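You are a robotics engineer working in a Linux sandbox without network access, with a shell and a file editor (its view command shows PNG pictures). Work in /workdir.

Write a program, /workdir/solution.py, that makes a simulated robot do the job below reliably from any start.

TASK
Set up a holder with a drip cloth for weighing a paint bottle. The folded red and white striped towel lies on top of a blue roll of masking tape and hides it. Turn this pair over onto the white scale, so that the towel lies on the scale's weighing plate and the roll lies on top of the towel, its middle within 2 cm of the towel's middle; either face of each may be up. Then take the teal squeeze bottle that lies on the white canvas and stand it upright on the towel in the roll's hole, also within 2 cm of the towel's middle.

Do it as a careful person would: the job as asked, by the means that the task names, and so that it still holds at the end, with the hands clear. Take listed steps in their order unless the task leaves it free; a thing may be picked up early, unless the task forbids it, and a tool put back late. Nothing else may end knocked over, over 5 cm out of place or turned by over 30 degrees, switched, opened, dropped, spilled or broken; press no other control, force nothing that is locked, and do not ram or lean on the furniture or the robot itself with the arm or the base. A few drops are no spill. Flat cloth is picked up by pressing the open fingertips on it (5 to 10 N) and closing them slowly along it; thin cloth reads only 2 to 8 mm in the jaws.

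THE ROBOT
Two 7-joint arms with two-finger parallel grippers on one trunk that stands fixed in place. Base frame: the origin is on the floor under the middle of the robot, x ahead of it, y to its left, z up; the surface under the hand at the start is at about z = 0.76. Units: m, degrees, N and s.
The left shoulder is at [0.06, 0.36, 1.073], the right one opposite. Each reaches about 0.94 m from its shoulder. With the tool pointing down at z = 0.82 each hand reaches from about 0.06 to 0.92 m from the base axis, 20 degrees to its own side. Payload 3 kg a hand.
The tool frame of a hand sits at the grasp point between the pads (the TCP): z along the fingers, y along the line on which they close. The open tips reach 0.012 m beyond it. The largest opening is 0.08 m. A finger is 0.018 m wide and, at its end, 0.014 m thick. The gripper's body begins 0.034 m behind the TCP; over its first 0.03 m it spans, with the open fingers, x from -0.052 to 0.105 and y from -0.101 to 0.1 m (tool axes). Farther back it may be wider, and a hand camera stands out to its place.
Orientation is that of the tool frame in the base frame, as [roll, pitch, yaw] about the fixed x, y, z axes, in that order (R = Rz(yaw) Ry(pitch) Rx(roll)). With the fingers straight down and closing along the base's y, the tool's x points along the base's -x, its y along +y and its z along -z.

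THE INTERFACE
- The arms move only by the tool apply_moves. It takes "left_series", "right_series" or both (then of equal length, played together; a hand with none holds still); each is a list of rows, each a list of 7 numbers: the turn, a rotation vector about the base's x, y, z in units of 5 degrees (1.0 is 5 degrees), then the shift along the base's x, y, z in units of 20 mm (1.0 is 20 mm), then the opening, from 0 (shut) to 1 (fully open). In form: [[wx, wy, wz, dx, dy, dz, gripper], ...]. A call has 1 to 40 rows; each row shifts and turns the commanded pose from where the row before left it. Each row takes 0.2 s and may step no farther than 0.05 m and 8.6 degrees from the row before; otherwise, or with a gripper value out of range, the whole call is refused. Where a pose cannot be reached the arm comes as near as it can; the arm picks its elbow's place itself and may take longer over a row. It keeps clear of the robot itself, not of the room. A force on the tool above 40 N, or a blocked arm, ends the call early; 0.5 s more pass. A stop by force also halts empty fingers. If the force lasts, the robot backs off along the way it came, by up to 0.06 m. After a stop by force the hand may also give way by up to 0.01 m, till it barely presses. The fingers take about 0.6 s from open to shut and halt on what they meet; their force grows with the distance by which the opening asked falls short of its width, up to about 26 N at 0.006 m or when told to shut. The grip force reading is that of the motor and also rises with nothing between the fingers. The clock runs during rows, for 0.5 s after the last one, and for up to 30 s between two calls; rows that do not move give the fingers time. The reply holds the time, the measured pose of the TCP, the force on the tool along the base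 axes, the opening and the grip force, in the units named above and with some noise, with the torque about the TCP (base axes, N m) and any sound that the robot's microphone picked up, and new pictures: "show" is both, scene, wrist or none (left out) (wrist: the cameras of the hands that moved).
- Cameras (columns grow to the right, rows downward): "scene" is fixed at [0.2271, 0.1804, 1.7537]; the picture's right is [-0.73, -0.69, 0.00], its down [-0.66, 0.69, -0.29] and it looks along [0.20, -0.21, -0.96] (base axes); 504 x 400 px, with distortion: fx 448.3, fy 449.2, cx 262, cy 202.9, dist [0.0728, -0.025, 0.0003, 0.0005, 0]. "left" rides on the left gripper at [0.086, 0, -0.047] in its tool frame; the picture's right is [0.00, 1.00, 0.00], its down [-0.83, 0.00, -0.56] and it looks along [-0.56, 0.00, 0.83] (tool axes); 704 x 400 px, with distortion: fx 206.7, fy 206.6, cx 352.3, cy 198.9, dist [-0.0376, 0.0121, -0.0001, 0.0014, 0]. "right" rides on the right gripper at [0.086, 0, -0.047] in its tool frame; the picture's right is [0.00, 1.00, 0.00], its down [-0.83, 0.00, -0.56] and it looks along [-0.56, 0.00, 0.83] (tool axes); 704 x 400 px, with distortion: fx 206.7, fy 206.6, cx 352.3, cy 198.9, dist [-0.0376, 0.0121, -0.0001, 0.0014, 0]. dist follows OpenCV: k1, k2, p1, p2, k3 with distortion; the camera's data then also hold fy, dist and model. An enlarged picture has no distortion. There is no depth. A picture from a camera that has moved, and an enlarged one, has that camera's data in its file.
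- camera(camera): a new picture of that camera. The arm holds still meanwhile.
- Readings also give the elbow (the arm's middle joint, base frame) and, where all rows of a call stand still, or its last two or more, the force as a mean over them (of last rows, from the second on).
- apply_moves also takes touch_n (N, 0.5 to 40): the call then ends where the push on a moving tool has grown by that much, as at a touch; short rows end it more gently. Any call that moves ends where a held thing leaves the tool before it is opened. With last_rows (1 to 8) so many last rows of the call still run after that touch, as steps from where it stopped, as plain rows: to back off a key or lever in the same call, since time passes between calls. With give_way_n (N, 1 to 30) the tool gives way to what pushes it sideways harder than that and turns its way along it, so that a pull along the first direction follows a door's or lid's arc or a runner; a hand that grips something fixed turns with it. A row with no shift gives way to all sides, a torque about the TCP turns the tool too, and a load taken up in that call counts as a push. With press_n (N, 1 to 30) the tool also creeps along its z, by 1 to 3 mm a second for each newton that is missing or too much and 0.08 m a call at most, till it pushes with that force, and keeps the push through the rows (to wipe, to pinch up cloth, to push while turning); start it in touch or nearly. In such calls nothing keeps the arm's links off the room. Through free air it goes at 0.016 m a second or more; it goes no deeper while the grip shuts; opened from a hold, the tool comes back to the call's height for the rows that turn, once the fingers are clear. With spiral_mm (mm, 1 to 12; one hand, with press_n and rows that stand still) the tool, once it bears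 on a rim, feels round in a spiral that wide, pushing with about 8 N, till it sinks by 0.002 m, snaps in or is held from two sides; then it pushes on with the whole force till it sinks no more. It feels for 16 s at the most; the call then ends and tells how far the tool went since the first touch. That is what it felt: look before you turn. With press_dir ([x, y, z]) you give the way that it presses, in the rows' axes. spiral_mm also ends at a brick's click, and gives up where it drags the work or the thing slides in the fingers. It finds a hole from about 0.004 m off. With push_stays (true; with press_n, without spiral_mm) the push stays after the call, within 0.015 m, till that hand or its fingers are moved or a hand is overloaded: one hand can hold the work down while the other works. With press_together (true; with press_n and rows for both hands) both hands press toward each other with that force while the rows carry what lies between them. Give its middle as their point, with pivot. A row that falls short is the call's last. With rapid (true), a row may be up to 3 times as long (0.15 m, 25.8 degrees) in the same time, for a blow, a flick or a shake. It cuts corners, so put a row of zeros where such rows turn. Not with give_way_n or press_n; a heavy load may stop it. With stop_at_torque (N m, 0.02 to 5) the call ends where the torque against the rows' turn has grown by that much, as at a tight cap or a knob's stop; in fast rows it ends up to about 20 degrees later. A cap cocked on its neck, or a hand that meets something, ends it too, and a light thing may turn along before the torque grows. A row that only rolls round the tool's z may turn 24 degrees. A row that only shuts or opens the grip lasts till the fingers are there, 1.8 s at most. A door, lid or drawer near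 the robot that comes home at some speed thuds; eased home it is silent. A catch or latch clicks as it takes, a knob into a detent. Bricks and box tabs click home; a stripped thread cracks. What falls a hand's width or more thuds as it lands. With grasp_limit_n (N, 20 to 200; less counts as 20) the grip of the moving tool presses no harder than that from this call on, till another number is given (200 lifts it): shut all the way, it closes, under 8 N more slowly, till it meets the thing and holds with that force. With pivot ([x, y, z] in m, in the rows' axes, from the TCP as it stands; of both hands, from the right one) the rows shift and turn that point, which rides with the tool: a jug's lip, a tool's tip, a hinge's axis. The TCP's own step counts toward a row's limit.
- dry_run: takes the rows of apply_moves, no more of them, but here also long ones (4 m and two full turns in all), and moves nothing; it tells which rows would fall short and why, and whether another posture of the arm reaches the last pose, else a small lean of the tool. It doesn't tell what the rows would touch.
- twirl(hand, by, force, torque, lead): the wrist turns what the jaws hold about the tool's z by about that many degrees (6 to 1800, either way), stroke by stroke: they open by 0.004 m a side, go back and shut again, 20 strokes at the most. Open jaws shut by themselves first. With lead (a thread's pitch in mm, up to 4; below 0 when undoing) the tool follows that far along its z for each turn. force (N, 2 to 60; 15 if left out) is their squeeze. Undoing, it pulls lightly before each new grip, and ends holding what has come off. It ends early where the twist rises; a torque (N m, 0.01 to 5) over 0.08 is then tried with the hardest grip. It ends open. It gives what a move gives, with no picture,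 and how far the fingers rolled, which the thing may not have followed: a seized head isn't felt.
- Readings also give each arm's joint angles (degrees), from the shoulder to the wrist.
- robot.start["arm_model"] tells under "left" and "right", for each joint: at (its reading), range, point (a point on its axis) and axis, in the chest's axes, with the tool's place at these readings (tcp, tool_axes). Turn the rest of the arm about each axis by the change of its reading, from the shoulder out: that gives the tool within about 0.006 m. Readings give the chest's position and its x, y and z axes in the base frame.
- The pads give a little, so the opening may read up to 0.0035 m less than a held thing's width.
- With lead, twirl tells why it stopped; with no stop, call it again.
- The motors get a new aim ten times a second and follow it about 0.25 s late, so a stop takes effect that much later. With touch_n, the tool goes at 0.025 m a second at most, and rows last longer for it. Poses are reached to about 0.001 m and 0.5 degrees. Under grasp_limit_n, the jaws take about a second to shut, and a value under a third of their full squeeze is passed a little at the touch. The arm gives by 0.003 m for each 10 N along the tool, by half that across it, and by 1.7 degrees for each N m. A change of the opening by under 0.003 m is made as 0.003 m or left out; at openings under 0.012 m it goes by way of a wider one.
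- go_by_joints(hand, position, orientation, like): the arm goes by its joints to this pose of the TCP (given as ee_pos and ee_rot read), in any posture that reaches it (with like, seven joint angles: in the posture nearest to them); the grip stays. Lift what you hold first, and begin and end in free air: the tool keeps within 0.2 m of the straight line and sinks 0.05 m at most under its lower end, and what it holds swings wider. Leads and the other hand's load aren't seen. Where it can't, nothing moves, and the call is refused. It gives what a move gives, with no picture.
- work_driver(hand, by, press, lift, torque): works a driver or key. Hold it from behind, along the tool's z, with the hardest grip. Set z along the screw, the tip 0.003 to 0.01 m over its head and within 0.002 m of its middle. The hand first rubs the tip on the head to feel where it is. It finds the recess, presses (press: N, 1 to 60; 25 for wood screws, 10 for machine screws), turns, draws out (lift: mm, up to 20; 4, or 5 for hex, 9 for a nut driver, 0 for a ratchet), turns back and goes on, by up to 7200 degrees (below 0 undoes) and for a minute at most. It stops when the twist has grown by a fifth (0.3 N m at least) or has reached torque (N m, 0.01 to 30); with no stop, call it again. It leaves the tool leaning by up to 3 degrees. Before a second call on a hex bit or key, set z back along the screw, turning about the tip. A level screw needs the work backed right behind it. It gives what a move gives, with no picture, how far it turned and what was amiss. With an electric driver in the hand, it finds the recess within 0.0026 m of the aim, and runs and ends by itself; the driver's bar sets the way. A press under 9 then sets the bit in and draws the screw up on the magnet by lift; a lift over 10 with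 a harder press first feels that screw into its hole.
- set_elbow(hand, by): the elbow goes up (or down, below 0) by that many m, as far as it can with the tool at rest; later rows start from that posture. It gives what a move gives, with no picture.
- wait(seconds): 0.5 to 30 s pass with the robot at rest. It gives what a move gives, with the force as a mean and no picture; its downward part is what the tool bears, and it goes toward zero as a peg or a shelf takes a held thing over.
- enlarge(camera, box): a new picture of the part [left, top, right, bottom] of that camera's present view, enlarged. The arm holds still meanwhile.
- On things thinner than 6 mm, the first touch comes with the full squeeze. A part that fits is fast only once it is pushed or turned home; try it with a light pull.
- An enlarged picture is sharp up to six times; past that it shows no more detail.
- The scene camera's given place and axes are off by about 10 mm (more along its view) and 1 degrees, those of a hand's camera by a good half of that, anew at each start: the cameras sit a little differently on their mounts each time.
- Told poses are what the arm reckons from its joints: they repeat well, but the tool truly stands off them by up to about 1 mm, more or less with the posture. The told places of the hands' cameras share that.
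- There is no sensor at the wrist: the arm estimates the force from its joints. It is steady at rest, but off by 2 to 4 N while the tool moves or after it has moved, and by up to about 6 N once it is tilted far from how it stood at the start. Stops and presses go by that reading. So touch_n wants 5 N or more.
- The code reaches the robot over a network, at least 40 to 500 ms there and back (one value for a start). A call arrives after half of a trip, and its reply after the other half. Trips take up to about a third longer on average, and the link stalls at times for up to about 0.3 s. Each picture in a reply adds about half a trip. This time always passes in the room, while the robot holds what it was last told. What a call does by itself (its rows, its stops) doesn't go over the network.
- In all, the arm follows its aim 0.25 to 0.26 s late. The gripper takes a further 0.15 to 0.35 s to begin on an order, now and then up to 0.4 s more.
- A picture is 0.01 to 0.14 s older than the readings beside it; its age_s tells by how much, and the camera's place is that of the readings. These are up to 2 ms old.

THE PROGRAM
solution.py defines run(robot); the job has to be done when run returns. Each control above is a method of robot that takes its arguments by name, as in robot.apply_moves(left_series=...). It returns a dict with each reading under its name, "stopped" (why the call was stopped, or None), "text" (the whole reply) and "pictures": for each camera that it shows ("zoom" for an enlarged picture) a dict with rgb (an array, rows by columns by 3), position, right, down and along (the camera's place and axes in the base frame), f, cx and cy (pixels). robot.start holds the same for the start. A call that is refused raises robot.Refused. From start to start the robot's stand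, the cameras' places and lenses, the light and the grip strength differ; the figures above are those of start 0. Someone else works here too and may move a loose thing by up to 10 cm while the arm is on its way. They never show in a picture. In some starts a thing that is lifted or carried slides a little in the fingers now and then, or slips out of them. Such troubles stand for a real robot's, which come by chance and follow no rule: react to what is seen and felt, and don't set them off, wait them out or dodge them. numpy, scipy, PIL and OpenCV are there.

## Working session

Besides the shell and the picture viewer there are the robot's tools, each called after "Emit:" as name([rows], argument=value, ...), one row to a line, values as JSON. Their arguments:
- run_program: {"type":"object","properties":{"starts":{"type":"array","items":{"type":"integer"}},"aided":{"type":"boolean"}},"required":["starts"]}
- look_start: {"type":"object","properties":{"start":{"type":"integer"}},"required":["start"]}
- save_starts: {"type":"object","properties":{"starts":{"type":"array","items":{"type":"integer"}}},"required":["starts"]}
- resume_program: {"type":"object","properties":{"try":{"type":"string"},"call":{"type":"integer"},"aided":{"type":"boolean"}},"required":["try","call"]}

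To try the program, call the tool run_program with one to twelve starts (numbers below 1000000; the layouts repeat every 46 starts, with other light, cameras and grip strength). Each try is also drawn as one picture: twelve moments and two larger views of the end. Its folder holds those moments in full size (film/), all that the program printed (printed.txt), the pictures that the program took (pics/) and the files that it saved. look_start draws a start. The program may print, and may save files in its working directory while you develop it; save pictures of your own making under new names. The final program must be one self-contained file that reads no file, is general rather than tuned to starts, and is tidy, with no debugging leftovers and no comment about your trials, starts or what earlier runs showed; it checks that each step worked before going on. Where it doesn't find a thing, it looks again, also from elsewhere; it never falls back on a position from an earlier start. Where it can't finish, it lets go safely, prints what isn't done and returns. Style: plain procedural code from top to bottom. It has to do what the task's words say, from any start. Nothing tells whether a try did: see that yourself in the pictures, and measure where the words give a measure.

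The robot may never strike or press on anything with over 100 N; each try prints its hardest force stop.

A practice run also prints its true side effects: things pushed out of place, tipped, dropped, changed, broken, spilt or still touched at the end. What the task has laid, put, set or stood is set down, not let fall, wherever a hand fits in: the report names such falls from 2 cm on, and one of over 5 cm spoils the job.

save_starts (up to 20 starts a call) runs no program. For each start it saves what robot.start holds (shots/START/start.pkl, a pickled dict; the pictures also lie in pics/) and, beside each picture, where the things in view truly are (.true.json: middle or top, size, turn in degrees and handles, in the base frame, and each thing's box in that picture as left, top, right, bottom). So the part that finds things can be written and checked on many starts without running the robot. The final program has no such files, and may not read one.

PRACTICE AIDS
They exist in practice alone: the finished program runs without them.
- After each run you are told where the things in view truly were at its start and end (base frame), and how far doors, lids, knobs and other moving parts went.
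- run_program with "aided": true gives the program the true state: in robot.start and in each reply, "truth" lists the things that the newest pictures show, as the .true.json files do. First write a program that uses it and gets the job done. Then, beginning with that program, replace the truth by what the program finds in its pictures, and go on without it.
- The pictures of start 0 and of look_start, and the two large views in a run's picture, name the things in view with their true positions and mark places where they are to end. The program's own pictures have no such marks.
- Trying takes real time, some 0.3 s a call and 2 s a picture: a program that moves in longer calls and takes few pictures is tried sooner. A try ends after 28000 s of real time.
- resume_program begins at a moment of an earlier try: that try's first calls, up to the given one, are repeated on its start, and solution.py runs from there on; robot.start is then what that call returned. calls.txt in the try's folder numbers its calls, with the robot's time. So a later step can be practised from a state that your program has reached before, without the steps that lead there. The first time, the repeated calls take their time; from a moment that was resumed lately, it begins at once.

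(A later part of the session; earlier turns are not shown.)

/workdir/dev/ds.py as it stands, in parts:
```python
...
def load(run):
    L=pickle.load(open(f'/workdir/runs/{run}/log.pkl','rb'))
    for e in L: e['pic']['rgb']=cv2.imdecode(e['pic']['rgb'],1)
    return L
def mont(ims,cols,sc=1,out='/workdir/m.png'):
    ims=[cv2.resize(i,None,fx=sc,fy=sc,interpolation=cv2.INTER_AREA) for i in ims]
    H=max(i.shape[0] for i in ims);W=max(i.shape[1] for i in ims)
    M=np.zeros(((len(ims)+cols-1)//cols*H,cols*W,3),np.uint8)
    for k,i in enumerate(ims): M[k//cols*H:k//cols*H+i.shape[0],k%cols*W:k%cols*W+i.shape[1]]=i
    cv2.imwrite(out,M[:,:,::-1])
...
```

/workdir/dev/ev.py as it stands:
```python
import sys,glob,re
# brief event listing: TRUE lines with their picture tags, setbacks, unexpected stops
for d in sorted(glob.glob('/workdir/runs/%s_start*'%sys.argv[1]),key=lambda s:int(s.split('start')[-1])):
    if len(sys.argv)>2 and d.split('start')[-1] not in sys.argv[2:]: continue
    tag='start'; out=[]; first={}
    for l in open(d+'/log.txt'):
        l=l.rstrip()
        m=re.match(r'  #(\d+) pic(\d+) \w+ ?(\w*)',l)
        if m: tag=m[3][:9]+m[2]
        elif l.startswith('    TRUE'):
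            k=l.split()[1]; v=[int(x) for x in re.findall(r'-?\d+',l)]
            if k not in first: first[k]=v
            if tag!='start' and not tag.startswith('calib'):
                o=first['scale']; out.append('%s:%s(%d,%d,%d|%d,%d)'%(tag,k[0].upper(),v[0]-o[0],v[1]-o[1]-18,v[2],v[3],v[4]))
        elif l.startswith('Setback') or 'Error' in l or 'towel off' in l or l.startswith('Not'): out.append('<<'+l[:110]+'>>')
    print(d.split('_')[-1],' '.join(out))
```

Emit:
run_program(starts=[0,1,2,3,9,10], aided=true)

```text
start 0: the program ran to its end; ended at 93 s after 40 calls; force stops 0; side effects: none; picture: runs/038_start0/film.png
truly, at the start (base frame, m): folded tea towel middle [0.35, 0.15, 0.793], turned -90.0 degrees; white paint scale pan top [0.365, -0.102, 0.778], turned 0.0 degrees; teal paint bottle middle [0.774, 0.092, 0.87], turned -91.0 degrees; white paint scale middle [0.365, -0.12, 0.769], turned 0.0 degrees; white paint scale tare button middle [0.413, -0.199, 0.779], slid to -0.0 (shut 0.0, open 0.002); green paint bottle middle [0.773, -0.041, 0.87], turned -91.0 degrees; dark blue paint bottle middle [0.776, -0.091, 0.87], turned -92.0 degrees; cream paint bottle middle [0.774, 0.003, 0.87], turned -91.0 degrees; stand cup middle [0.738, 0.423, 0.786], turned -80.0 degrees; green paint bottle cap middle [0.83, -0.042, 0.87], turned -91.0 degrees; dark blue paint bottle cap middle [0.833, -0.092, 0.87], turned -92.0 degrees; cream paint bottle cap middle [0.831, 0.002, 0.87], turned -91.0 degrees; green paint bottle nozzle middle [0.848, -0.043, 0.87], turned to 0.0 degrees (shut 0.0, open 180.0); dark blue paint bottle nozzle middle [0.851, -0.093, 0.87], turned to 0.0 degrees (shut 0.0, open 180.0); cream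 paint bottle nozzle middle [0.85, 0.002, 0.87], turned to 0.0 degrees (shut 0.0, open 180.0); teal paint bottle cap middle [0.831, 0.091, 0.87], turned -91.0 degrees
truly, at the end (base frame, m): folded tea towel middle [0.364, -0.097, 0.786], turned -92.0 degrees; white paint scale pan top [0.365, -0.102, 0.778], turned 0.0 degrees; masking tape middle [0.343, 0.15, 0.772], turned -91.0 degrees; teal paint bottle middle [0.774, 0.092, 0.87], turned -91.0 degrees; white paint scale middle [0.365, -0.12, 0.769], turned 0.0 degrees; white paint scale tare button middle [0.414, -0.199, 0.779], slid to -0.0 (shut 0.0, open 0.002); green paint bottle middle [0.773, -0.041, 0.87], turned -91.0 degrees; dark blue paint bottle middle [0.776, -0.091, 0.87], turned -92.0 degrees; cream paint bottle middle [0.774, 0.003, 0.87], turned -91.0 degrees; paint cup middle [0.66, -0.575, 0.816], turned -70.0 degrees; stand cup middle [0.737, -0.425, 0.786], turned -10.0 degrees; green paint bottle cap middle [0.83, -0.042, 0.87], turned -91.0 degrees; dark blue paint bottle cap middle [0.833, -0.092, 0.87], turned -92.0 degrees; cream paint bottle cap middle [0.831, 0.002, 0.87], turned -91.0 degrees; green paint bottle nozzle middle [0.848, -0.043, 0.87], turned to 0.0 degrees (shut 0.0, open 180.0); dark blue paint bottle nozzle middle [0.851, -0.093, 0.87], turned to 0.0 degrees (shut 0.0, open 180.0)
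truly, parts that move: white paint scale tare button slides from 0 (shut) to 2 (open) mm: -0 at the start, -0 to -0 on the way, -0 at the end; green paint bottle nozzle turns from 0 (shut) to 180 (open) degrees: 0 at the start, 0 to 0 on the way, 0 at the end; dark blue paint bottle nozzle turns from 0 (shut) to 180 (open) degrees: 0 at the start, 0 to 0 on the way, 0 at the end; cream paint bottle nozzle turns from 0 (shut) to 180 (open) degrees: 0 at the start, 0 to 0 on the way, 0 at the end; teal paint bottle nozzle turns from 0 (shut) to 180 (open) degrees: 0 at the start, 0 to 0 on the way, 0 at the end
INJ [['lay_towel/hover', 0, 0.3]]
Setback: INJECTED
STOP pick_roll

start 1: the program ran to its end; ended at 120 s after 51 calls; force stops 0; side effects: none; picture: runs/038_start1/film.png
truly, at the start (base frame, m): folded tea towel middle [0.4, 0.2, 0.793], turned -90.0 degrees; white paint scale pan top [0.415, -0.052, 0.778], turned 0.0 degrees; teal paint bottle middle [0.824, 0.142, 0.87], turned -91.0 degrees; white paint scale tare button middle [0.463, -0.149, 0.779], slid to -0.0 (shut 0.0, open 0.002); white paint scale middle [0.415, -0.07, 0.769], turned 0.0 degrees; dark blue paint bottle middle [0.826, -0.041, 0.87], turned -92.0 degrees; stand cup middle [0.788, 0.473, 0.786], turned -80.0 degrees; green paint bottle middle [0.823, 0.009, 0.87], turned -91.0 degrees; cream paint bottle middle [0.824, 0.053, 0.87], turned -91.0 degrees; dark blue paint bottle cap middle [0.883, -0.042, 0.87], turned -92.0 degrees; green paint bottle cap middle [0.88, 0.008, 0.87], turned -91.0 degrees; cream paint bottle cap middle [0.881, 0.052, 0.87], turned -91.0 degrees; dark blue paint bottle nozzle middle [0.901, -0.043, 0.87], turned to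 0.0 degrees (shut 0.0, open 180.0); green paint bottle nozzle middle [0.898, 0.007, 0.87], turned to 0.0 degrees (shut 0.0, open 180.0)
truly, at the end (base frame, m): folded tea towel middle [0.414, -0.046, 0.786], turned -93.0 degrees; white paint scale pan top [0.415, -0.052, 0.778], turned 0.0 degrees; masking tape middle [0.392, 0.201, 0.772], turned -92.0 degrees; teal paint bottle middle [0.824, 0.142, 0.87], turned -91.0 degrees; white paint scale middle [0.415, -0.07, 0.769], turned 0.0 degrees; white paint scale tare button middle [0.464, -0.149, 0.779], slid to -0.0 (shut 0.0, open 0.002); green paint bottle middle [0.823, 0.009, 0.87], turned -91.0 degrees; dark blue paint bottle middle [0.826, -0.041, 0.87], turned -92.0 degrees; cream paint bottle middle [0.824, 0.053, 0.87], turned -91.0 degrees; paint cup middle [0.71, -0.525, 0.816], turned -70.0 degrees; green paint bottle cap middle [0.88, 0.008, 0.87], turned -91.0 degrees; dark blue paint bottle cap middle [0.883, -0.042, 0.87], turned -92.0 degrees; cream paint bottle cap middle [0.881, 0.052, 0.87], turned -91.0 degrees; green paint bottle nozzle middle [0.898, 0.007, 0.87], turned to 0.0 degrees (shut 0.0, open 180.0); dark blue paint bottle nozzle middle [0.901, -0.043, 0.87], turned to 0.0 degrees (shut 0.0, open 180.0)
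truly, parts that move: white paint scale tare button slides from 0 (shut) to 2 (open) mm: -0 at the start, -0 to -0 on the way, -0 at the end; dark blue paint bottle nozzle turns from 0 (shut) to 180 (open) degrees: 0 at the start, 0 to 0 on the way, 0 at the end; green paint bottle nozzle turns from 0 (shut) to 180 (open) degrees: 0 at the start, 0 to 0 on the way, 0 at the end; cream paint bottle nozzle turns from 0 (shut) to 180 (open) degrees: 0 at the start, 0 to 0 on the way, 0 at the end; teal paint bottle nozzle turns from 0 (shut) to 180 (open) degrees: 0 at the start, 0 to 0 on the way, 0 at the end
INJ [['lay_towel/hover', 0, 0.42]]
Setback: INJECTED
Setback: the towel is not in the fingers (gap 0 mm)
STOP pick_roll

start 2: the program ran to its end; ended at 178 s after 66 calls; force stops 0; side effects: none; picture: runs/038_start2/film.png
truly, at the start (base frame, m): folded tea towel middle [0.45, 0.15, 0.793], turned -90.0 degrees; white paint scale pan top [0.465, -0.102, 0.778], turned 0.0 degrees; teal paint bottle middle [0.874, 0.092, 0.87], turned -91.0 degrees; white paint scale tare button middle [0.514, -0.199, 0.779], slid to -0.0 (shut 0.0, open 0.002); white paint scale middle [0.465, -0.12, 0.769], turned 0.0 degrees; dark blue paint bottle middle [0.876, -0.09, 0.87], turned -92.0 degrees; green paint bottle middle [0.873, -0.041, 0.87], turned -91.0 degrees; cream paint bottle middle [0.874, 0.003, 0.87], turned -91.0 degrees; stand cup middle [0.837, 0.423, 0.786], turned -80.0 degrees; dark blue paint bottle cap middle [0.933, -0.092, 0.87], turned -92.0 degrees; green paint bottle cap middle [0.93, -0.042, 0.87], turned -91.0 degrees; dark blue paint bottle nozzle middle [0.951, -0.093, 0.87], turned to 0.0 degrees (shut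 0.0, open 180.0); cream paint bottle cap middle [0.931, 0.002, 0.87], turned -91.0 degrees; green paint bottle nozzle middle [0.948, -0.042, 0.87], turned to 0.0 degrees (shut 0.0, open 180.0); cream paint bottle nozzle middle [0.95, 0.002, 0.87], turned to 0.0 degrees (shut 0.0, open 180.0); canvas middle [0.95, 0.0, 0.83], turned -90.0 degrees
truly, at the end (base frame, m): folded tea towel middle [0.464, -0.093, 0.786], turned -84.0 degrees; white paint scale pan top [0.465, -0.102, 0.778], turned 0.0 degrees; masking tape middle [0.457, 0.173, 0.772], turned -82.0 degrees; teal paint bottle middle [0.874, 0.092, 0.87], turned -91.0 degrees; white paint scale middle [0.465, -0.12, 0.769], turned 0.0 degrees; white paint scale tare button middle [0.514, -0.199, 0.779], slid to -0.0 (shut 0.0, open 0.002); green paint bottle middle [0.873, -0.041, 0.87], turned -91.0 degrees; dark blue paint bottle middle [0.876, -0.09, 0.87], turned -92.0 degrees; cream paint bottle middle [0.874, 0.003, 0.87], turned -91.0 degrees; paint cup middle [0.76, -0.575, 0.816], turned -70.0 degrees; green paint bottle cap middle [0.93, -0.042, 0.87], turned -91.0 degrees; dark blue paint bottle cap middle [0.933, -0.092, 0.87], turned -92.0 degrees; cream paint bottle cap middle [0.931, 0.002, 0.87], turned -91.0 degrees; green paint bottle nozzle middle [0.948, -0.042, 0.87], turned to 0.0 degrees (shut 0.0, open 180.0); dark blue paint bottle nozzle middle [0.951, -0.093, 0.87], turned to 0.0 degrees (shut 0.0, open 180.0)
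truly, parts that move: white paint scale tare button slides from 0 (shut) to 2 (open) mm: -0 at the start, -0 to -0 on the way, -0 at the end; dark blue paint bottle nozzle turns from 0 (shut) to 180 (open) degrees: 0 at the start, 0 to 0 on the way, 0 at the end; green paint bottle nozzle turns from 0 (shut) to 180 (open) degrees: 0 at the start, 0 to 0 on the way, 0 at the end; cream paint bottle nozzle turns from 0 (shut) to 180 (open) degrees: 0 at the start, 0 to 0 on the way, 0 at the end; teal paint bottle nozzle turns from 0 (shut) to 180 (open) degrees: 0 at the start, 0 to 0 on the way, 0 at the end
INJ [['lay_towel/hover', 0, 0.54]]
Setback: INJECTED
Setback: the towel is not in the fingers (gap 0 mm)
STOP pick_roll

start 3: the program ran to its end; ended at 113 s after 50 calls; force stops 0; side effects: none; picture: runs/038_start3/film.png
truly, at the start (base frame, m): folded tea towel middle [0.4, 0.1, 0.793], turned -90.0 degrees; white paint scale pan top [0.415, -0.152, 0.778], turned 0.0 degrees; teal paint bottle middle [0.824, 0.042, 0.87], turned -91.0 degrees; white paint scale tare button middle [0.463, -0.249, 0.779], slid to -0.0 (shut 0.0, open 0.002); dark blue paint bottle middle [0.826, -0.141, 0.87], turned -92.0 degrees; white paint scale middle [0.415, -0.17, 0.769], turned 0.0 degrees; green paint bottle middle [0.823, -0.091, 0.87], turned -91.0 degrees; cream paint bottle middle [0.824, -0.047, 0.87], turned -91.0 degrees; dark blue paint bottle cap middle [0.883, -0.142, 0.87], turned -92.0 degrees; green paint bottle cap middle [0.88, -0.092, 0.87], turned -91.0 degrees; dark blue paint bottle nozzle middle [0.901, -0.143, 0.87], turned to 0.0 degrees (shut 0.0, open 180.0); green paint bottle nozzle middle [0.898, -0.093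, 0.87], turned to 0.0 degrees (shut 0.0, open 180.0); cream paint bottle cap middle [0.881, -0.048, 0.87], turned -91.0 degrees; stand cup middle [0.788, 0.373, 0.786], turned -80.0 degrees; cream paint bottle nozzle middle [0.899, -0.048, 0.87], turned to 0.0 degrees (shut 0.0, open 180.0); stand cup middle [0.787, -0.475, 0.786], turned -10.0 degrees
truly, at the end (base frame, m): folded tea towel middle [0.414, -0.153, 0.786], turned -85.0 degrees; white paint scale pan top [0.415, -0.153, 0.778], turned -1.0 degrees; masking tape middle [0.401, 0.1, 0.772], turned -90.0 degrees; teal paint bottle middle [0.824, 0.042, 0.87], turned -91.0 degrees; white paint scale middle [0.415, -0.171, 0.769], turned -1.0 degrees; white paint scale tare button middle [0.463, -0.25, 0.779], slid to -0.0 (shut 0.0, open 0.002); green paint bottle middle [0.823, -0.091, 0.87], turned -91.0 degrees; dark blue paint bottle middle [0.826, -0.141, 0.87], turned -92.0 degrees; cream paint bottle middle [0.824, -0.047, 0.87], turned -91.0 degrees; paint cup middle [0.71, -0.625, 0.816], turned -70.0 degrees; stand cup middle [0.787, -0.475, 0.786], turned -10.0 degrees; green paint bottle cap middle [0.88, -0.092, 0.87], turned -91.0 degrees; dark blue paint bottle cap middle [0.883, -0.142, 0.87], turned -92.0 degrees; cream paint bottle cap middle [0.881, -0.048, 0.87], turned -91.0 degrees; green paint bottle nozzle middle [0.898, -0.093, 0.87], turned to 0.0 degrees (shut 0.0, open 180.0); dark blue paint bottle nozzle middle [0.901, -0.143, 0.87], turned to 0.0 degrees (shut 0.0, open 180.0)
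truly, parts that move: white paint scale tare button slides from 0 (shut) to 2 (open) mm: -0 at the start, -0 to -0 on the way, -0 at the end; dark blue paint bottle nozzle turns from 0 (shut) to 180 (open) degrees: 0 at the start, 0 to 0 on the way, 0 at the end; green paint bottle nozzle turns from 0 (shut) to 180 (open) degrees: 0 at the start, 0 to 0 on the way, 0 at the end; cream paint bottle nozzle turns from 0 (shut) to 180 (open) degrees: 0 at the start, 0 to 0 on the way, 0 at the end; teal paint bottle nozzle turns from 0 (shut) to 180 (open) degrees: 0 at the start, 0 to 0 on the way, 0 at the end
INJ [['lay_towel/hover', 0, 0.66]]
Setback: INJECTED
Setback: stopped in row 21 (left hand): the force on the tool changed by as much as was asked; the commanded pose now lies on the 
STOP pick_roll

start 9: the program ran to its end; ended at 104 s after 47 calls; force stops 0; side effects: tea towel was dropped, not set down; folded tea towel was let fall 9 cm into its place; picture: runs/038_start9/film.png
truly, at the start (base frame, m): folded tea towel middle [0.4, 0.15, 0.793], turned -90.0 degrees; white paint scale pan top [0.415, -0.102, 0.778], turned 0.0 degrees; teal paint bottle middle [0.824, 0.092, 0.87], turned -91.0 degrees; white paint scale tare button middle [0.464, -0.199, 0.779], slid to -0.0 (shut 0.0, open 0.002); white paint scale middle [0.415, -0.12, 0.769], turned 0.0 degrees; dark blue paint bottle middle [0.826, -0.09, 0.87], turned -92.0 degrees; green paint bottle middle [0.823, -0.041, 0.87], turned -91.0 degrees; cream paint bottle middle [0.824, 0.003, 0.87], turned -91.0 degrees; stand cup middle [0.787, 0.423, 0.786], turned -80.0 degrees; dark blue paint bottle cap middle [0.883, -0.092, 0.87], turned -92.0 degrees
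truly, at the end (base frame, m): folded tea towel middle [0.375, -0.058, 0.771], turned -105.0 degrees; white paint scale pan top [0.415, -0.102, 0.778], turned 0.0 degrees; masking tape middle [0.401, 0.15, 0.772], turned -90.0 degrees; teal paint bottle middle [0.824, 0.092, 0.87], turned -91.0 degrees; white paint scale middle [0.415, -0.12, 0.769], turned 0.0 degrees; white paint scale tare button middle [0.464, -0.199, 0.779], slid to -0.0 (shut 0.0, open 0.002); green paint bottle middle [0.823, -0.041, 0.87], turned -91.0 degrees; dark blue paint bottle middle [0.826, -0.09, 0.87], turned -92.0 degrees; cream paint bottle middle [0.824, 0.003, 0.87], turned -91.0 degrees; paint cup middle [0.71, -0.575, 0.816], turned -70.0 degrees; stand cup middle [0.788, -0.425, 0.786], turned -10.0 degrees; green paint bottle cap middle [0.88, -0.042, 0.87], turned -91.0 degrees; dark blue paint bottle cap middle [0.883, -0.092, 0.87], turned -92.0 degrees; cream paint bottle cap middle [0.881, 0.002, 0.87], turned -91.0 degrees; green paint bottle nozzle middle [0.898, -0.042, 0.87], turned to 0.0 degrees (shut 0.0, open 180.0); dark blue paint bottle nozzle middle [0.901, -0.093, 0.87], turned to 0.0 degrees (shut 0.0, open 180.0)
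truly, parts that move: white paint scale tare button slides from 0 (shut) to 2 (open) mm: -0 at the start, -0 to -0 on the way, -0 at the end; teal paint bottle nozzle turns from 0 (shut) to 180 (open) degrees: 0 at the start, 0 to 0 on the way, 0 at the end; green paint bottle nozzle turns from 0 (shut) to 180 (open) degrees: 0 at the start, 0 to 0 on the way, 0 at the end; dark blue paint bottle nozzle turns from 0 (shut) to 180 (open) degrees: 0 at the start, 0 to 0 on the way, 0 at the end; cream paint bottle nozzle turns from 0 (shut) to 180 (open) degrees: 0 at the start, 0 to 0 on the way, 0 at the end
INJ [['lay_towel/hover', 0, 0.85]]
Setback: INJECTED
Setback: stopped in row 8 (left hand): the force on the tool changed by as much as was asked; the commanded pose now lies on the r
Setback: stopped in row 8 (left hand): the force on the tool changed by as much as was asked; the commanded pose now lies on the r
STOP scoops

start 10: the program ran to its end; ended at 51 s after 25 calls; force stops 0; side effects: none; picture: runs/038_start10/film.png
truly, at the start (base frame, m): folded tea towel middle [0.35, 0.15, 0.793], turned -90.0 degrees; white paint scale pan top [0.365, -0.102, 0.778], turned 0.0 degrees; teal paint bottle middle [0.774, 0.092, 0.87], turned -91.0 degrees; white paint scale tare button middle [0.413, -0.199, 0.779], slid to -0.0 (shut 0.0, open 0.002); white paint scale middle [0.365, -0.12, 0.769], turned 0.0 degrees; dark blue paint bottle middle [0.776, -0.091, 0.87], turned -92.0 degrees; green paint bottle middle [0.773, -0.041, 0.87], turned -91.0 degrees; cream paint bottle middle [0.774, 0.003, 0.87], turned -91.0 degrees; dark blue paint bottle cap middle [0.833, -0.092, 0.87], turned -92.0 degrees; green paint bottle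 cap middle [0.83, -0.042, 0.87], turned -91.0 degrees; dark blue paint bottle nozzle middle [0.851, -0.093, 0.87], turned to 0.0 degrees (shut 0.0, open 180.0); green paint bottle nozzle middle [0.848, -0.043, 0.87], turned to 0.0 degrees (shut 0.0, open 180.0); cream paint bottle cap middle [0.831, 0.002, 0.87], turned -91.0 degrees; cream paint bottle nozzle middle [0.85, 0.002, 0.87], turned to 0.0 degrees (shut 0.0, open 180.0); canvas middle [0.85, 0.0, 0.83], turned -90.0 degrees; teal paint bottle cap middle [0.831, 0.091, 0.87], turned -91.0 degrees
truly, at the end (base frame, m): folded tea towel middle [0.36, -0.101, 0.786], turned -89.0 degrees; white paint scale pan top [0.365, -0.102, 0.778], turned 0.0 degrees; masking tape middle [0.351, 0.15, 0.772], turned -90.0 degrees; teal paint bottle middle [0.774, 0.092, 0.87], turned -91.0 degrees; white paint scale middle [0.365, -0.12, 0.769], turned 0.0 degrees; white paint scale tare button middle [0.413, -0.199, 0.779], slid to -0.0 (shut 0.0, open 0.002); green paint bottle middle [0.773, -0.041, 0.87], turned -91.0 degrees; dark blue paint bottle middle [0.776, -0.091, 0.87], turned -92.0 degrees; cream paint bottle middle [0.774, 0.003, 0.87], turned -91.0 degrees; paint cup middle [0.66, -0.575, 0.816], turned -70.0 degrees; green paint bottle cap middle [0.83, -0.042, 0.87], turned -91.0 degrees; dark blue paint bottle cap middle [0.833, -0.092, 0.87], turned -92.0 degrees; cream paint bottle cap middle [0.831, 0.002, 0.87], turned -91.0 degrees; green paint bottle nozzle middle [0.848, -0.043, 0.87], turned to 0.0 degrees (shut 0.0, open 180.0); dark blue paint bottle nozzle middle [0.851, -0.093, 0.87], turned to 0.0 degrees (shut 0.0, open 180.0)
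truly, parts that move: white paint scale tare button slides from 0 (shut) to 2 (open) mm: -0 at the start, -0 to -0 on the way, -0 at the end; dark blue paint bottle nozzle turns from 0 (shut) to 180 (open) degrees: 0 at the start, 0 to 0 on the way, 0 at the end; green paint bottle nozzle turns from 0 (shut) to 180 (open) degrees: 0 at the start, 0 to 0 on the way, 0 at the end; cream paint bottle nozzle turns from 0 (shut) to 180 (open) degrees: 0 at the start, 0 to 0 on the way, 0 at the end; teal paint bottle nozzle turns from 0 (shut) to 180 (open) degrees: 0 at the start, 0 to 0 on the way, 0 at the end
INJ [['x', 0, 0.5]]
STOP pick_roll
```

```bash
cd /workdir/dev; python3 ev.py 038 | sed 's/; the commanded[^>]*//g' | cut -c1-600; grep "DBG edge" ../runs/038*/log.txt | sed 's/.*_start//; s/.log.txt:DBG edge//' | awk '{printf "%s %.0f %.2f %s; ", $1,$2,$3,$4}'; cat > tm.py <<'E'
import sys; from ds import *
ims=[]
for d in sorted(glob.glob('/workdir/runs/%s_*'%sys.argv[1])):
    r=d.split('/')[-1]; L=load(r)
    P=[(k,e) for k,e in enumerate(L) if k>5 and 'look_closely' in e['tag']][:3]+[(k,e) for k,e in enumerate(L) if 'inspect' in e['tag']][-1:]
    ims+=[lab(e['pic']['rgb'][20:320,190:520],'%s:%d'%(r[9:],k)) for k,e in P]
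mont(ims,7,0.65)
E
python3 tm.py 038
```

```text
start0 <<Setback: INJECTED>> inspect_s6:T(-19,167,778|-77,21) lay_towel9:T(-42,36,866|-40,70) lay_towel9:R(-22,252,772|-91,0) inspect_s10:T(-1,5,786|-92,0)
start1 <<Setback: INJECTED>> inspect_s6:T(5,161,787|-93,21) <<Setback: the towel is not in the fingers (gap 0 mm)>> inspect_s9:T(-19,166,781|-76,24) lay_towel12:T(-41,39,866|-44,70) lay_towel12:R(-23,253,772|-92,0) inspect_s13:T(-1,6,786|-93,0)
start2 <<Setback: INJECTED>> inspect_s6:T(-20,111,780|-109,19) scoop_tow8:T(15,120,783|-101,16) scoop_tow8:R(-10,259,772|-86,0) <<Setback: the towel is not in the fingers (gap 0 mm)>> inspect_s11:T(-26,128,781|-99,14) scoop_tow13:T(19,136,785|-93,9) scoop_tow13:R(-6,269,772|-79,0) lay_towel16:T(-41,-17,868|-125,66) lay_towel16:R(-8,275,772|-82,0) inspect_s17:T(-1,9,786|-84,0)
start3 <<Setback: INJECTED>> inspect_s6:T(-15,97,779|-109,12) <<Setback: stopped in row 21 (left hand): the force on the tool changed by as much as was asked>> inspect_s8:T(14,105,779|-102,20) lay_towel11:T(-33,-3,867|-84,70) inspect_s12:T(-1,-1,786|-85,0)
start9 <<Setback: INJECTED>> inspect_s6:T(-40,44,771|-105,3) <<Setback: stopped in row 8 (left hand): the force on the tool changed by as much as was asked>> <<Setback: stopped in row 8 (left hand): the force on the tool changed by as much as was asked>>
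start10 lay_towel6:T(-45,0,872|-89,65) inspect_s7:T(-5,1,786|-89,0)
0 -89 0.00 True; 0 -75 -0.04 True; 1 -89 0.00 True; 1 -91 -0.06 True; 1 -73 -0.04 True; 10 -89 0.00 True; 2 -89 0.00 True; 2 -18 0.06 False; 2 -100 0.03 True; 2 -97 -0.06 False; 2 -96 0.05 True; 3 -89 0.00 True; 3 -23 0.06 False; 3 -104 0.01 True; 9 -90 0.00 True; 9 -14 0.00 True; 9 -14 0.00 True; 
```

View /workdir/m.png

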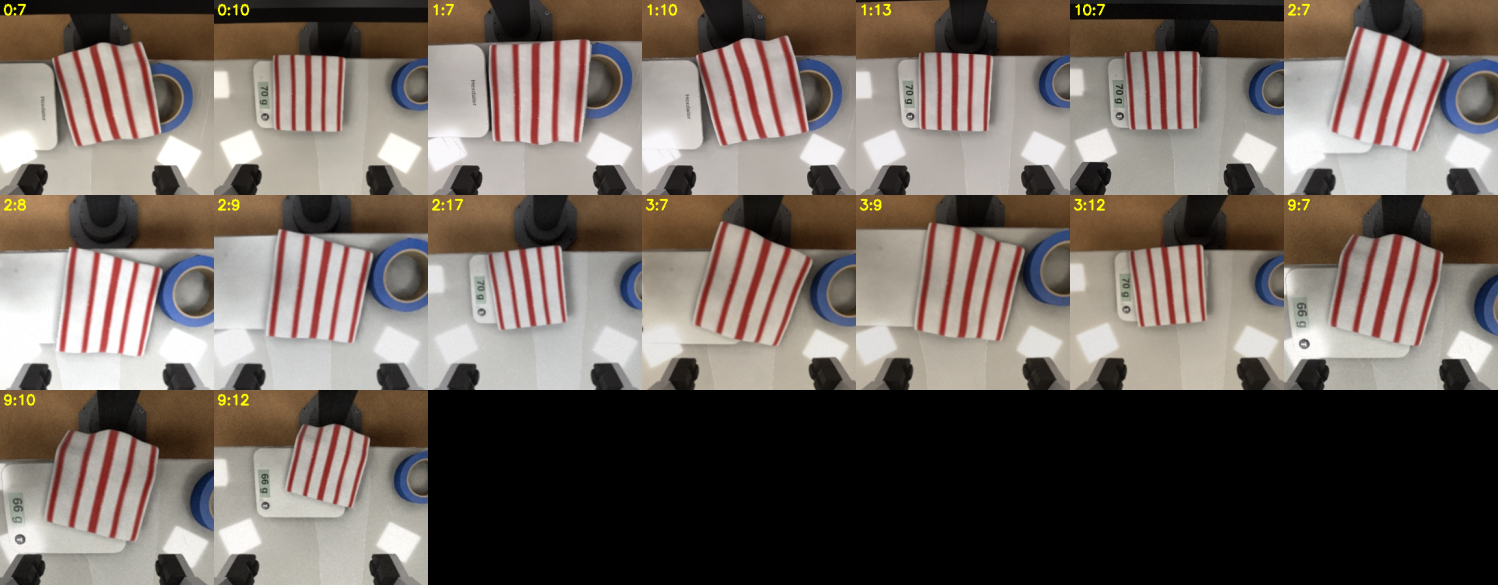

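```bash
cd /workdir/dev; ls; wc -l p1.py p2.py; cat p1.py
```

```text
base.py
ds.py
e1.py
e2.py
ev.py
ik.py
inj.py
mk.sh
p1.py
p1_b.py
p1_old.py
p2.py
p2_b.py
p2_c.py
p2_old.py
pv.py
pz.py
rv.py
t1.py
t2.py
t3.py
t4.py
t5.py
t6.py
tm.py
vis.py
wrap.py
x1.py
x2.py
x3.py
x4.py
x5.py
x6.py
x7.py
xb.py
xi.py
  298 p1.py
  594 p2.py
  892 total
"""Lay the towel on the scale, the tape roll on the towel, and stand the teal bottle in the roll."""
import cv2
import numpy as np
from scipy.optimize import least_squares
from scipy.spatial.transform import Rotation

X, Y, Z = np.eye(3)

# Sizes of the things, in m.
TABLE = 0.76
SCALE_TOP = TABLE + 0.018
TOWEL_THICK = 0.017
TOWEL_HALF = 0.079
TOWEL_TOP = SCALE_TOP + TOWEL_THICK
ROLL_HEIGHT = 0.025
ROLL_RADIUS = 0.056
ROLL_WALL = 0.047
BOTTLE_RADIUS = 0.022
BOTTLE_HALF = 0.061
SCALE_SIDE = 0.075  # this and the next two are measured from the middle of the weighing plate
SCALE_END = 0.082
BUTTON = np.array([0.048, -0.097, 0.0])

ANGLES = np.radians(np.arange(0, 360, 10))
CIRCLE = np.stack([np.cos(ANGLES), np.sin(ANGLES)])


# ---------------------------------------------------------------- geometry

def unit(v):
    v = np.asarray(v, float)
    return v / np.linalg.norm(v, axis=-1, keepdims=True)


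def turn(axis, degrees):
    return Rotation.from_rotvec(unit(axis) * np.radians(degrees)).as_matrix()


def heading(v):
    return np.degrees(np.arctan2(v[1], v[0]))


def wrap(angle, period=360):
    return (angle + period / 2) % period - period / 2


def apart(a, b):
    """Distance seen from above."""
    return float(np.hypot(a[0] - b[0], a[1] - b[1]))


def at_height(p, z):
    return np.array([p[0], p[1], z])


def lathe(profile):
    """Points on a round body, from (height, radius) pairs."""
    return np.vstack([np.column_stack([r * CIRCLE.T, np.full(len(ANGLES), h)]) for h, r in profile])


# The coloured part of each thing, about its middle.
SHAPES = {
    "towel": np.array([[x, y, z] for x in (-0.078, 0.078) for y in (-0.069, 0.069) for z in (0.0, 0.006)]),
    "roll": lathe([(-ROLL_HEIGHT / 2, ROLL_RADIUS), (ROLL_HEIGHT / 2, ROLL_RADIUS)]),
    "bottle": lathe([(-0.0615, 0.018), (-0.057, 0.0213), (0.025, 0.021), (0.04, 0.018), (0.049, 0.012)]),
}


# ---------------------------------------------------------------- pictures

def make_view(picture, mount):
    """A white-balanced picture with its camera; mount corrects the camera's told place and roll."""
    axes = np.column_stack([picture["right"], picture["down"], picture["along"]])
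    rgb = cv2.GaussianBlur(picture["rgb"].astype(np.float32), (0, 0), 0.7)
    high, low = rgb.max(2), rgb.min(2)
    grey = (high - low < 0.3 * high) & (high < 245) & (high > np.percentile(high, 45))
    white = np.median(rgb[grey], axis=0) if grey.sum() > 1000 else np.full(3, 200, np.float32)
    lens = np.array([[picture["f"], 0, picture["cx"]], [0, picture.get("fy", picture["f"]), picture["cy"]], [0, 0, 1]])
    return {"at": picture["position"] + axes @ mount[:3], "axes": axes @ turn(Z, mount[3]), "lens": lens,
            "dist": np.array(picture.get("dist", np.zeros(5)), float), "rgb": rgb / white}


def undistort(view, pixels):
    return cv2.undistortPoints(np.asarray(pixels, float).reshape(-1, 1, 2), view["lens"], view["dist"]).reshape(-1, 2)


def ideal(view, points):
    """Where points lie on the camera's ideal picture plane."""
    local = (points - view["at"]) @ view["axes"]
    return np.clip(local[..., :2] / np.maximum(local[..., 2:], 0.005), -5, 5)


def project(view, points):
    x, y = np.moveaxis(ideal(view, points), -1, 0)
    k1, k2, p1, p2, k3 = view["dist"]
    r = np.minimum(x * x + y * y, 5)
    gain = 1 + r * (k1 + r * (k2 + r * k3))
    u = x * gain + 2 * p1 * x * y + p2 * (r + 2 * x * x)
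    v = y * gain + 2 * p2 * x * y + p1 * (r + 2 * y * y)
    return np.stack([u, v], -1) * np.diag(view["lens"])[:2] + view["lens"][:2, 2]


def sample(view, image, points):
    """The image's values where a grid of points shows in it; 0 outside."""
    pixels = project(view, points).astype(np.float32)
    return cv2.remap(image, pixels[..., 0], pixels[..., 1], cv2.INTER_LINEAR)


def table_grid(z, step):
    """Level points over the part of the table that the hands work on."""
    x, y = np.meshgrid(np.arange(0.2, 1.1, step), np.arange(-0.5, 0.5, step))
    return np.dstack([x, y, np.full_like(x, z)])


def measure_mount(view, gap):
    """The camera's offset on its mount, from where the two open finger pads show; None if they are unclear."""
    grey = view["rgb"].mean(2)
    corners = []
    for inward, left in ((1, 215), (-1, 385)):
        patch = cv2.resize(grey[235:325, left:left + 105], None, fx=4, fy=4, interpolation=cv2.INTER_CUBIC)
        dark, behind = np.percentile(patch, 3), np.median(patch[:100])
        count, labels, stats, _ = cv2.connectedComponentsWithStats(np.uint8(patch < 0.55 * dark + 0.45 * behind))
        if count < 2:
            return None
        v, u = np.nonzero(labels == 1 + np.argmax(stats[1:, cv2.CC_STAT_AREA]))
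        tip = v < v.min() + 120
        ends = np.column_stack([u[tip], v[tip]])[[np.argmax(inward * u[tip]), np.argmin(v[tip])]]
        corners.append(np.diag(undistort(view, ends / 4 + [left - 0.375, 235 - 0.375])))
    (left_u, left_v), (right_u, right_v) = corners
    depth = gap / (right_u - left_u)
    forward = 0.0999 - depth
    mount = np.array([-(left_u + right_u) / 2 * depth, 0.0329 - (left_v + right_v) / 2 * (0.0921 - forward), forward,
                      0.2 - np.degrees((right_v - left_v) / (right_u - left_u + 0.1))])
    return mount if np.all(np.abs(mount) < [0.015, 0.015, 0.025, 2.5]) else None


def colour_mask(view, thing):
    r, g, b = np.moveaxis(view["rgb"], 2, 0)
    bright = view["rgb"].max(2) + 0.03
    if thing == "towel":
        mask = (r - np.maximum(g, b) > 0.3 * bright) & (g - b < 0.2 * (r - b))
    elif thing == "roll":
        mask = (b - r > 0.3 * bright) & (b - g > 0.45 * (b - r))
    else:
        mask = (np.minimum(g, b) - r > 0.35 * bright) & (abs(b - g) < 0.35 * (np.maximum(g, b) - r))
    return cv2.medianBlur(np.uint8(mask), 3)


def outline(view, thing, points):
    """How far the thing's colour reaches in each direction of the picture, from the blobs at these points."""
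    count, labels, stats, _ = cv2.connectedComponentsWithStats(colour_mask(view, thing))
    near = np.zeros(labels.shape, np.uint8)
    cv2.fillConvexPoly(near, cv2.convexHull(project(view, points).astype(np.int32)), 1)
    area = stats[:, cv2.CC_STAT_AREA]
    inside = np.bincount(labels[near > 0], minlength=count) > 0.2 * area
    inside[0] = False
    if not inside.any() or area[inside].sum() < 40:
        return None
    v, u = np.nonzero((inside & (area > 0.06 * area[inside].max()))[labels])
    hull = cv2.convexHull(np.column_stack([u, v]).astype(np.int32))
    return (undistort(view, hull) @ CIRCLE).max(0) + 0.3 / view["lens"][0, 0]


def fit(views, thing, middle, axes, freedom, region=None):
    """Shift and turn the thing's shape until its outline matches the views.

    freedom holds the likely change: three shifts in m and three turns in degrees, on the base's axes.
    """
    shape = SHAPES[thing]
    seen = [(view, outline(view, thing, middle + 1.1 * shape @ axes.T if region is None else region)) for view in views]
    seen = [(view, reach) for view, reach in seen if reach is not None]
    if not seen:
        return None

    def placed(x):
        change = x * freedom
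        return middle + change[:3], Rotation.from_rotvec(change[3:], degrees=True).as_matrix() @ axes

    def misses(x):
        p, r = placed(x)
        return np.concatenate([1000 * (reach - (ideal(view, p + shape @ r.T) @ CIRCLE).max(0))
                               * max(0.03, (p - view["at"]) @ view["axes"][:, 2]) for view, reach in seen])

    def cost(x):
        miss = misses(x)
        softness = np.where(miss > 0, 4.0, 1.0)  # a hidden part only makes an outline smaller
        return np.r_[miss / (1 + (miss / softness) ** 2) ** 0.3, 3 * x]

    x = least_squares(cost, np.zeros(6), max_nfev=25, ftol=1e-3).x
    p, r = placed(x)
    return {"middle": p, "axes": r, "miss": float(np.abs(misses(x)).mean()) / 1000}


def blobs(view, thing, z):
    """The largest patches of the thing's colour, as points on the level z."""
    step = 0.004
    grid = table_grid(z, step)
    mask = sample(view, colour_mask(view, thing), grid)
    size = 11 if thing == "towel" else 3
    count, labels = cv2.connectedComponents(cv2.dilate(mask, np.ones((size, size), np.uint8)))
    found = sorted((grid[(labels == k) & (mask > 0)] for k in range(1, count)), key=len, reverse=True)
    return [points for points in found[:3] if len(points) * step ** 2 > (0.0003 if thing == "roll" else 0.0008)]


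def box_of(points):
    """Middle and heading of the long side of the smallest box round level points."""
    middle, (first, second), angle = cv2.minAreaRect(points[:, :2].astype(np.float32))
    return at_height(middle, points[0, 2]), angle if first >= second else angle + 90


def best_fit(fits, limit):
    fits = [found for found in fits if found and found["miss"] < limit]
    return min(fits, key=lambda found: found["miss"], default=None)


def see_towel(view, z=TOWEL_TOP):
    """The towel at about the height z, with the points of its red stripes and of any blue near it."""
    for points in blobs(view, "towel", z):
        middle, angle = box_of(points)
        towel = best_fit([fit([view], "towel", middle, turn(Z, angle + quarter), [0.05, 0.05, 0.003, 0, 0, 20], points)
                          for quarter in (0, 90)], 0.05)
        if towel:
            if towel["miss"] > 0.015:  # it is bunched up, so the box round its stripes tells more
                towel.update(middle=middle, axes=turn(Z, angle))
            blue = [patch for patch in blobs(view, "roll", TABLE + ROLL_HEIGHT) if apart(patch.mean(0), middle) < 0.25]
            return {**towel, "red": points, "blue": blue}
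    return None


def see_roll(view, z):
    return best_fit([fit([view], "roll", box_of(points)[0], np.eye(3), [0.05, 0.05, 0.03, 0, 0, 0], points)
                     for points in blobs(view, "roll", z)], 0.005)


def see_bottle(views):
    """The teal bottle, lying, leaning or standing; its third axis points to the black cap."""
    eye = views[0]["at"]
    for points in blobs(views[0], "bottle", TABLE + 0.07):
        middle, angle = box_of(points)
        region = np.vstack([eye + depth * (points - eye) for depth in (0.75, 1.25)])
        guesses = [np.eye(3), turn(Z, angle) @ turn(Y, 90), turn(Z, angle) @ turn(Y, -90)]
        fits = [fit(views, "bottle", middle, axes, [0.1, 0.1, 0.1, 40, 40, 40], region) for axes in guesses]
        fits = [found for found in fits if found and found["miss"] < 0.012 and found["middle"][1] > -0.33]
        if fits:
            return min(fits, key=lambda found: found["miss"] + 0.002 * cap_brightness(views[0], found))
    return None


def cap_brightness(view, bottle):
    cap = bottle["middle"] + lathe([(0.055, 0.004), (0.06, 0.004)]) @ bottle["axes"].T
    return float(np.median(sample(view, view["rgb"], cap[None]).max(2)))


def scale_rim(grow):
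    """Points along the scale's four sides, about the middle of its weighing plate."""
    x, y, along = SCALE_SIDE + grow, 0.1 + grow, np.linspace(-1, 1, 15)
    sides = [(side * x, 0.08 * k) for side in (-1, 1) for k in along] + \
            [(0.055 * k, side * y) for side in (-1, 1) for k in along]
    return np.array([[a, b + SCALE_END - 0.1, 0] for a, b in sides])


def scale_scores(view, buttons, yaws):
    """How well the scale's rim and green display show, for each guess of its button's place and its yaw."""
    spin = Rotation.from_euler("z", np.reshape(yaws, (-1, 1)), degrees=True).as_matrix()

    def colours(points):
        return sample(view, view["rgb"], buttons[:, None] + np.einsum("gij,pj->gpi", spin, points - BUTTON)) + 0.02

    def green(points):
        rgb = colours(np.array(points))
        return (rgb[..., 1] / rgb.mean(2) - 1).mean(1)

    rim = np.log(colours(scale_rim(-0.003)).mean(2) / colours(scale_rim(0.003)).mean(2))
    across = np.linspace(-0.027, 0.027, 10)
    display = green([[x, y, 0] for x in across for y in (-0.106, -0.088)])
    plain = green([[x, y, 0] for x in across for y in (-0.114, -0.08)])
    return np.clip(rim / 0.08, -0.3, 1).mean(1) + np.clip((display - plain) / 0.08, 0, 0.5)


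def see_scale(view):
    """The middle of the weighing plate and the scale's yaw, starting from the round dark button."""
    grid = table_grid(SCALE_TOP, 0.002)
    grey = sample(view, np.ascontiguousarray(view["rgb"].max(2)), grid)
    radius = np.hypot(*np.mgrid[-8:9, -8:9])
    disc = np.float32((radius > 1.5) & (radius < 4.2))
    around = cv2.erode(grey, np.uint8((radius > 6.2) & (radius < 7.6)))
    spot = (around - cv2.filter2D(grey, -1, disc / disc.sum())) / (around + 0.3)
    peaks = np.argwhere((spot > 0.1) & (spot == cv2.dilate(spot, np.ones((15, 15)))))
    best = None
    for row, column in sorted(peaks, key=lambda peak: -spot[tuple(peak)])[:4]:
        button, yaw = grid[row, column], 0.0
        for shifts, turns in (([0], np.arange(-180, 180, 1.5)), (np.linspace(-0.002, 0.002, 5), np.arange(-3, 3.1, 0.5))):
            guesses = np.array([[dx, dy, 0, yaw + angle] for dx in shifts for dy in shifts for angle in turns])
            scores = scale_scores(view, button + guesses[:, :3], guesses[:, 3])
            button, yaw = button + guesses[scores.argmax(), :3], guesses[scores.argmax(), 3]
        if scores.max() > (best["score"] if best else 0.5):
            best = {"middle": button - turn(Z, yaw) @ BUTTON, "yaw": yaw, "button": button, "score": scores.max()}
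    return best
```

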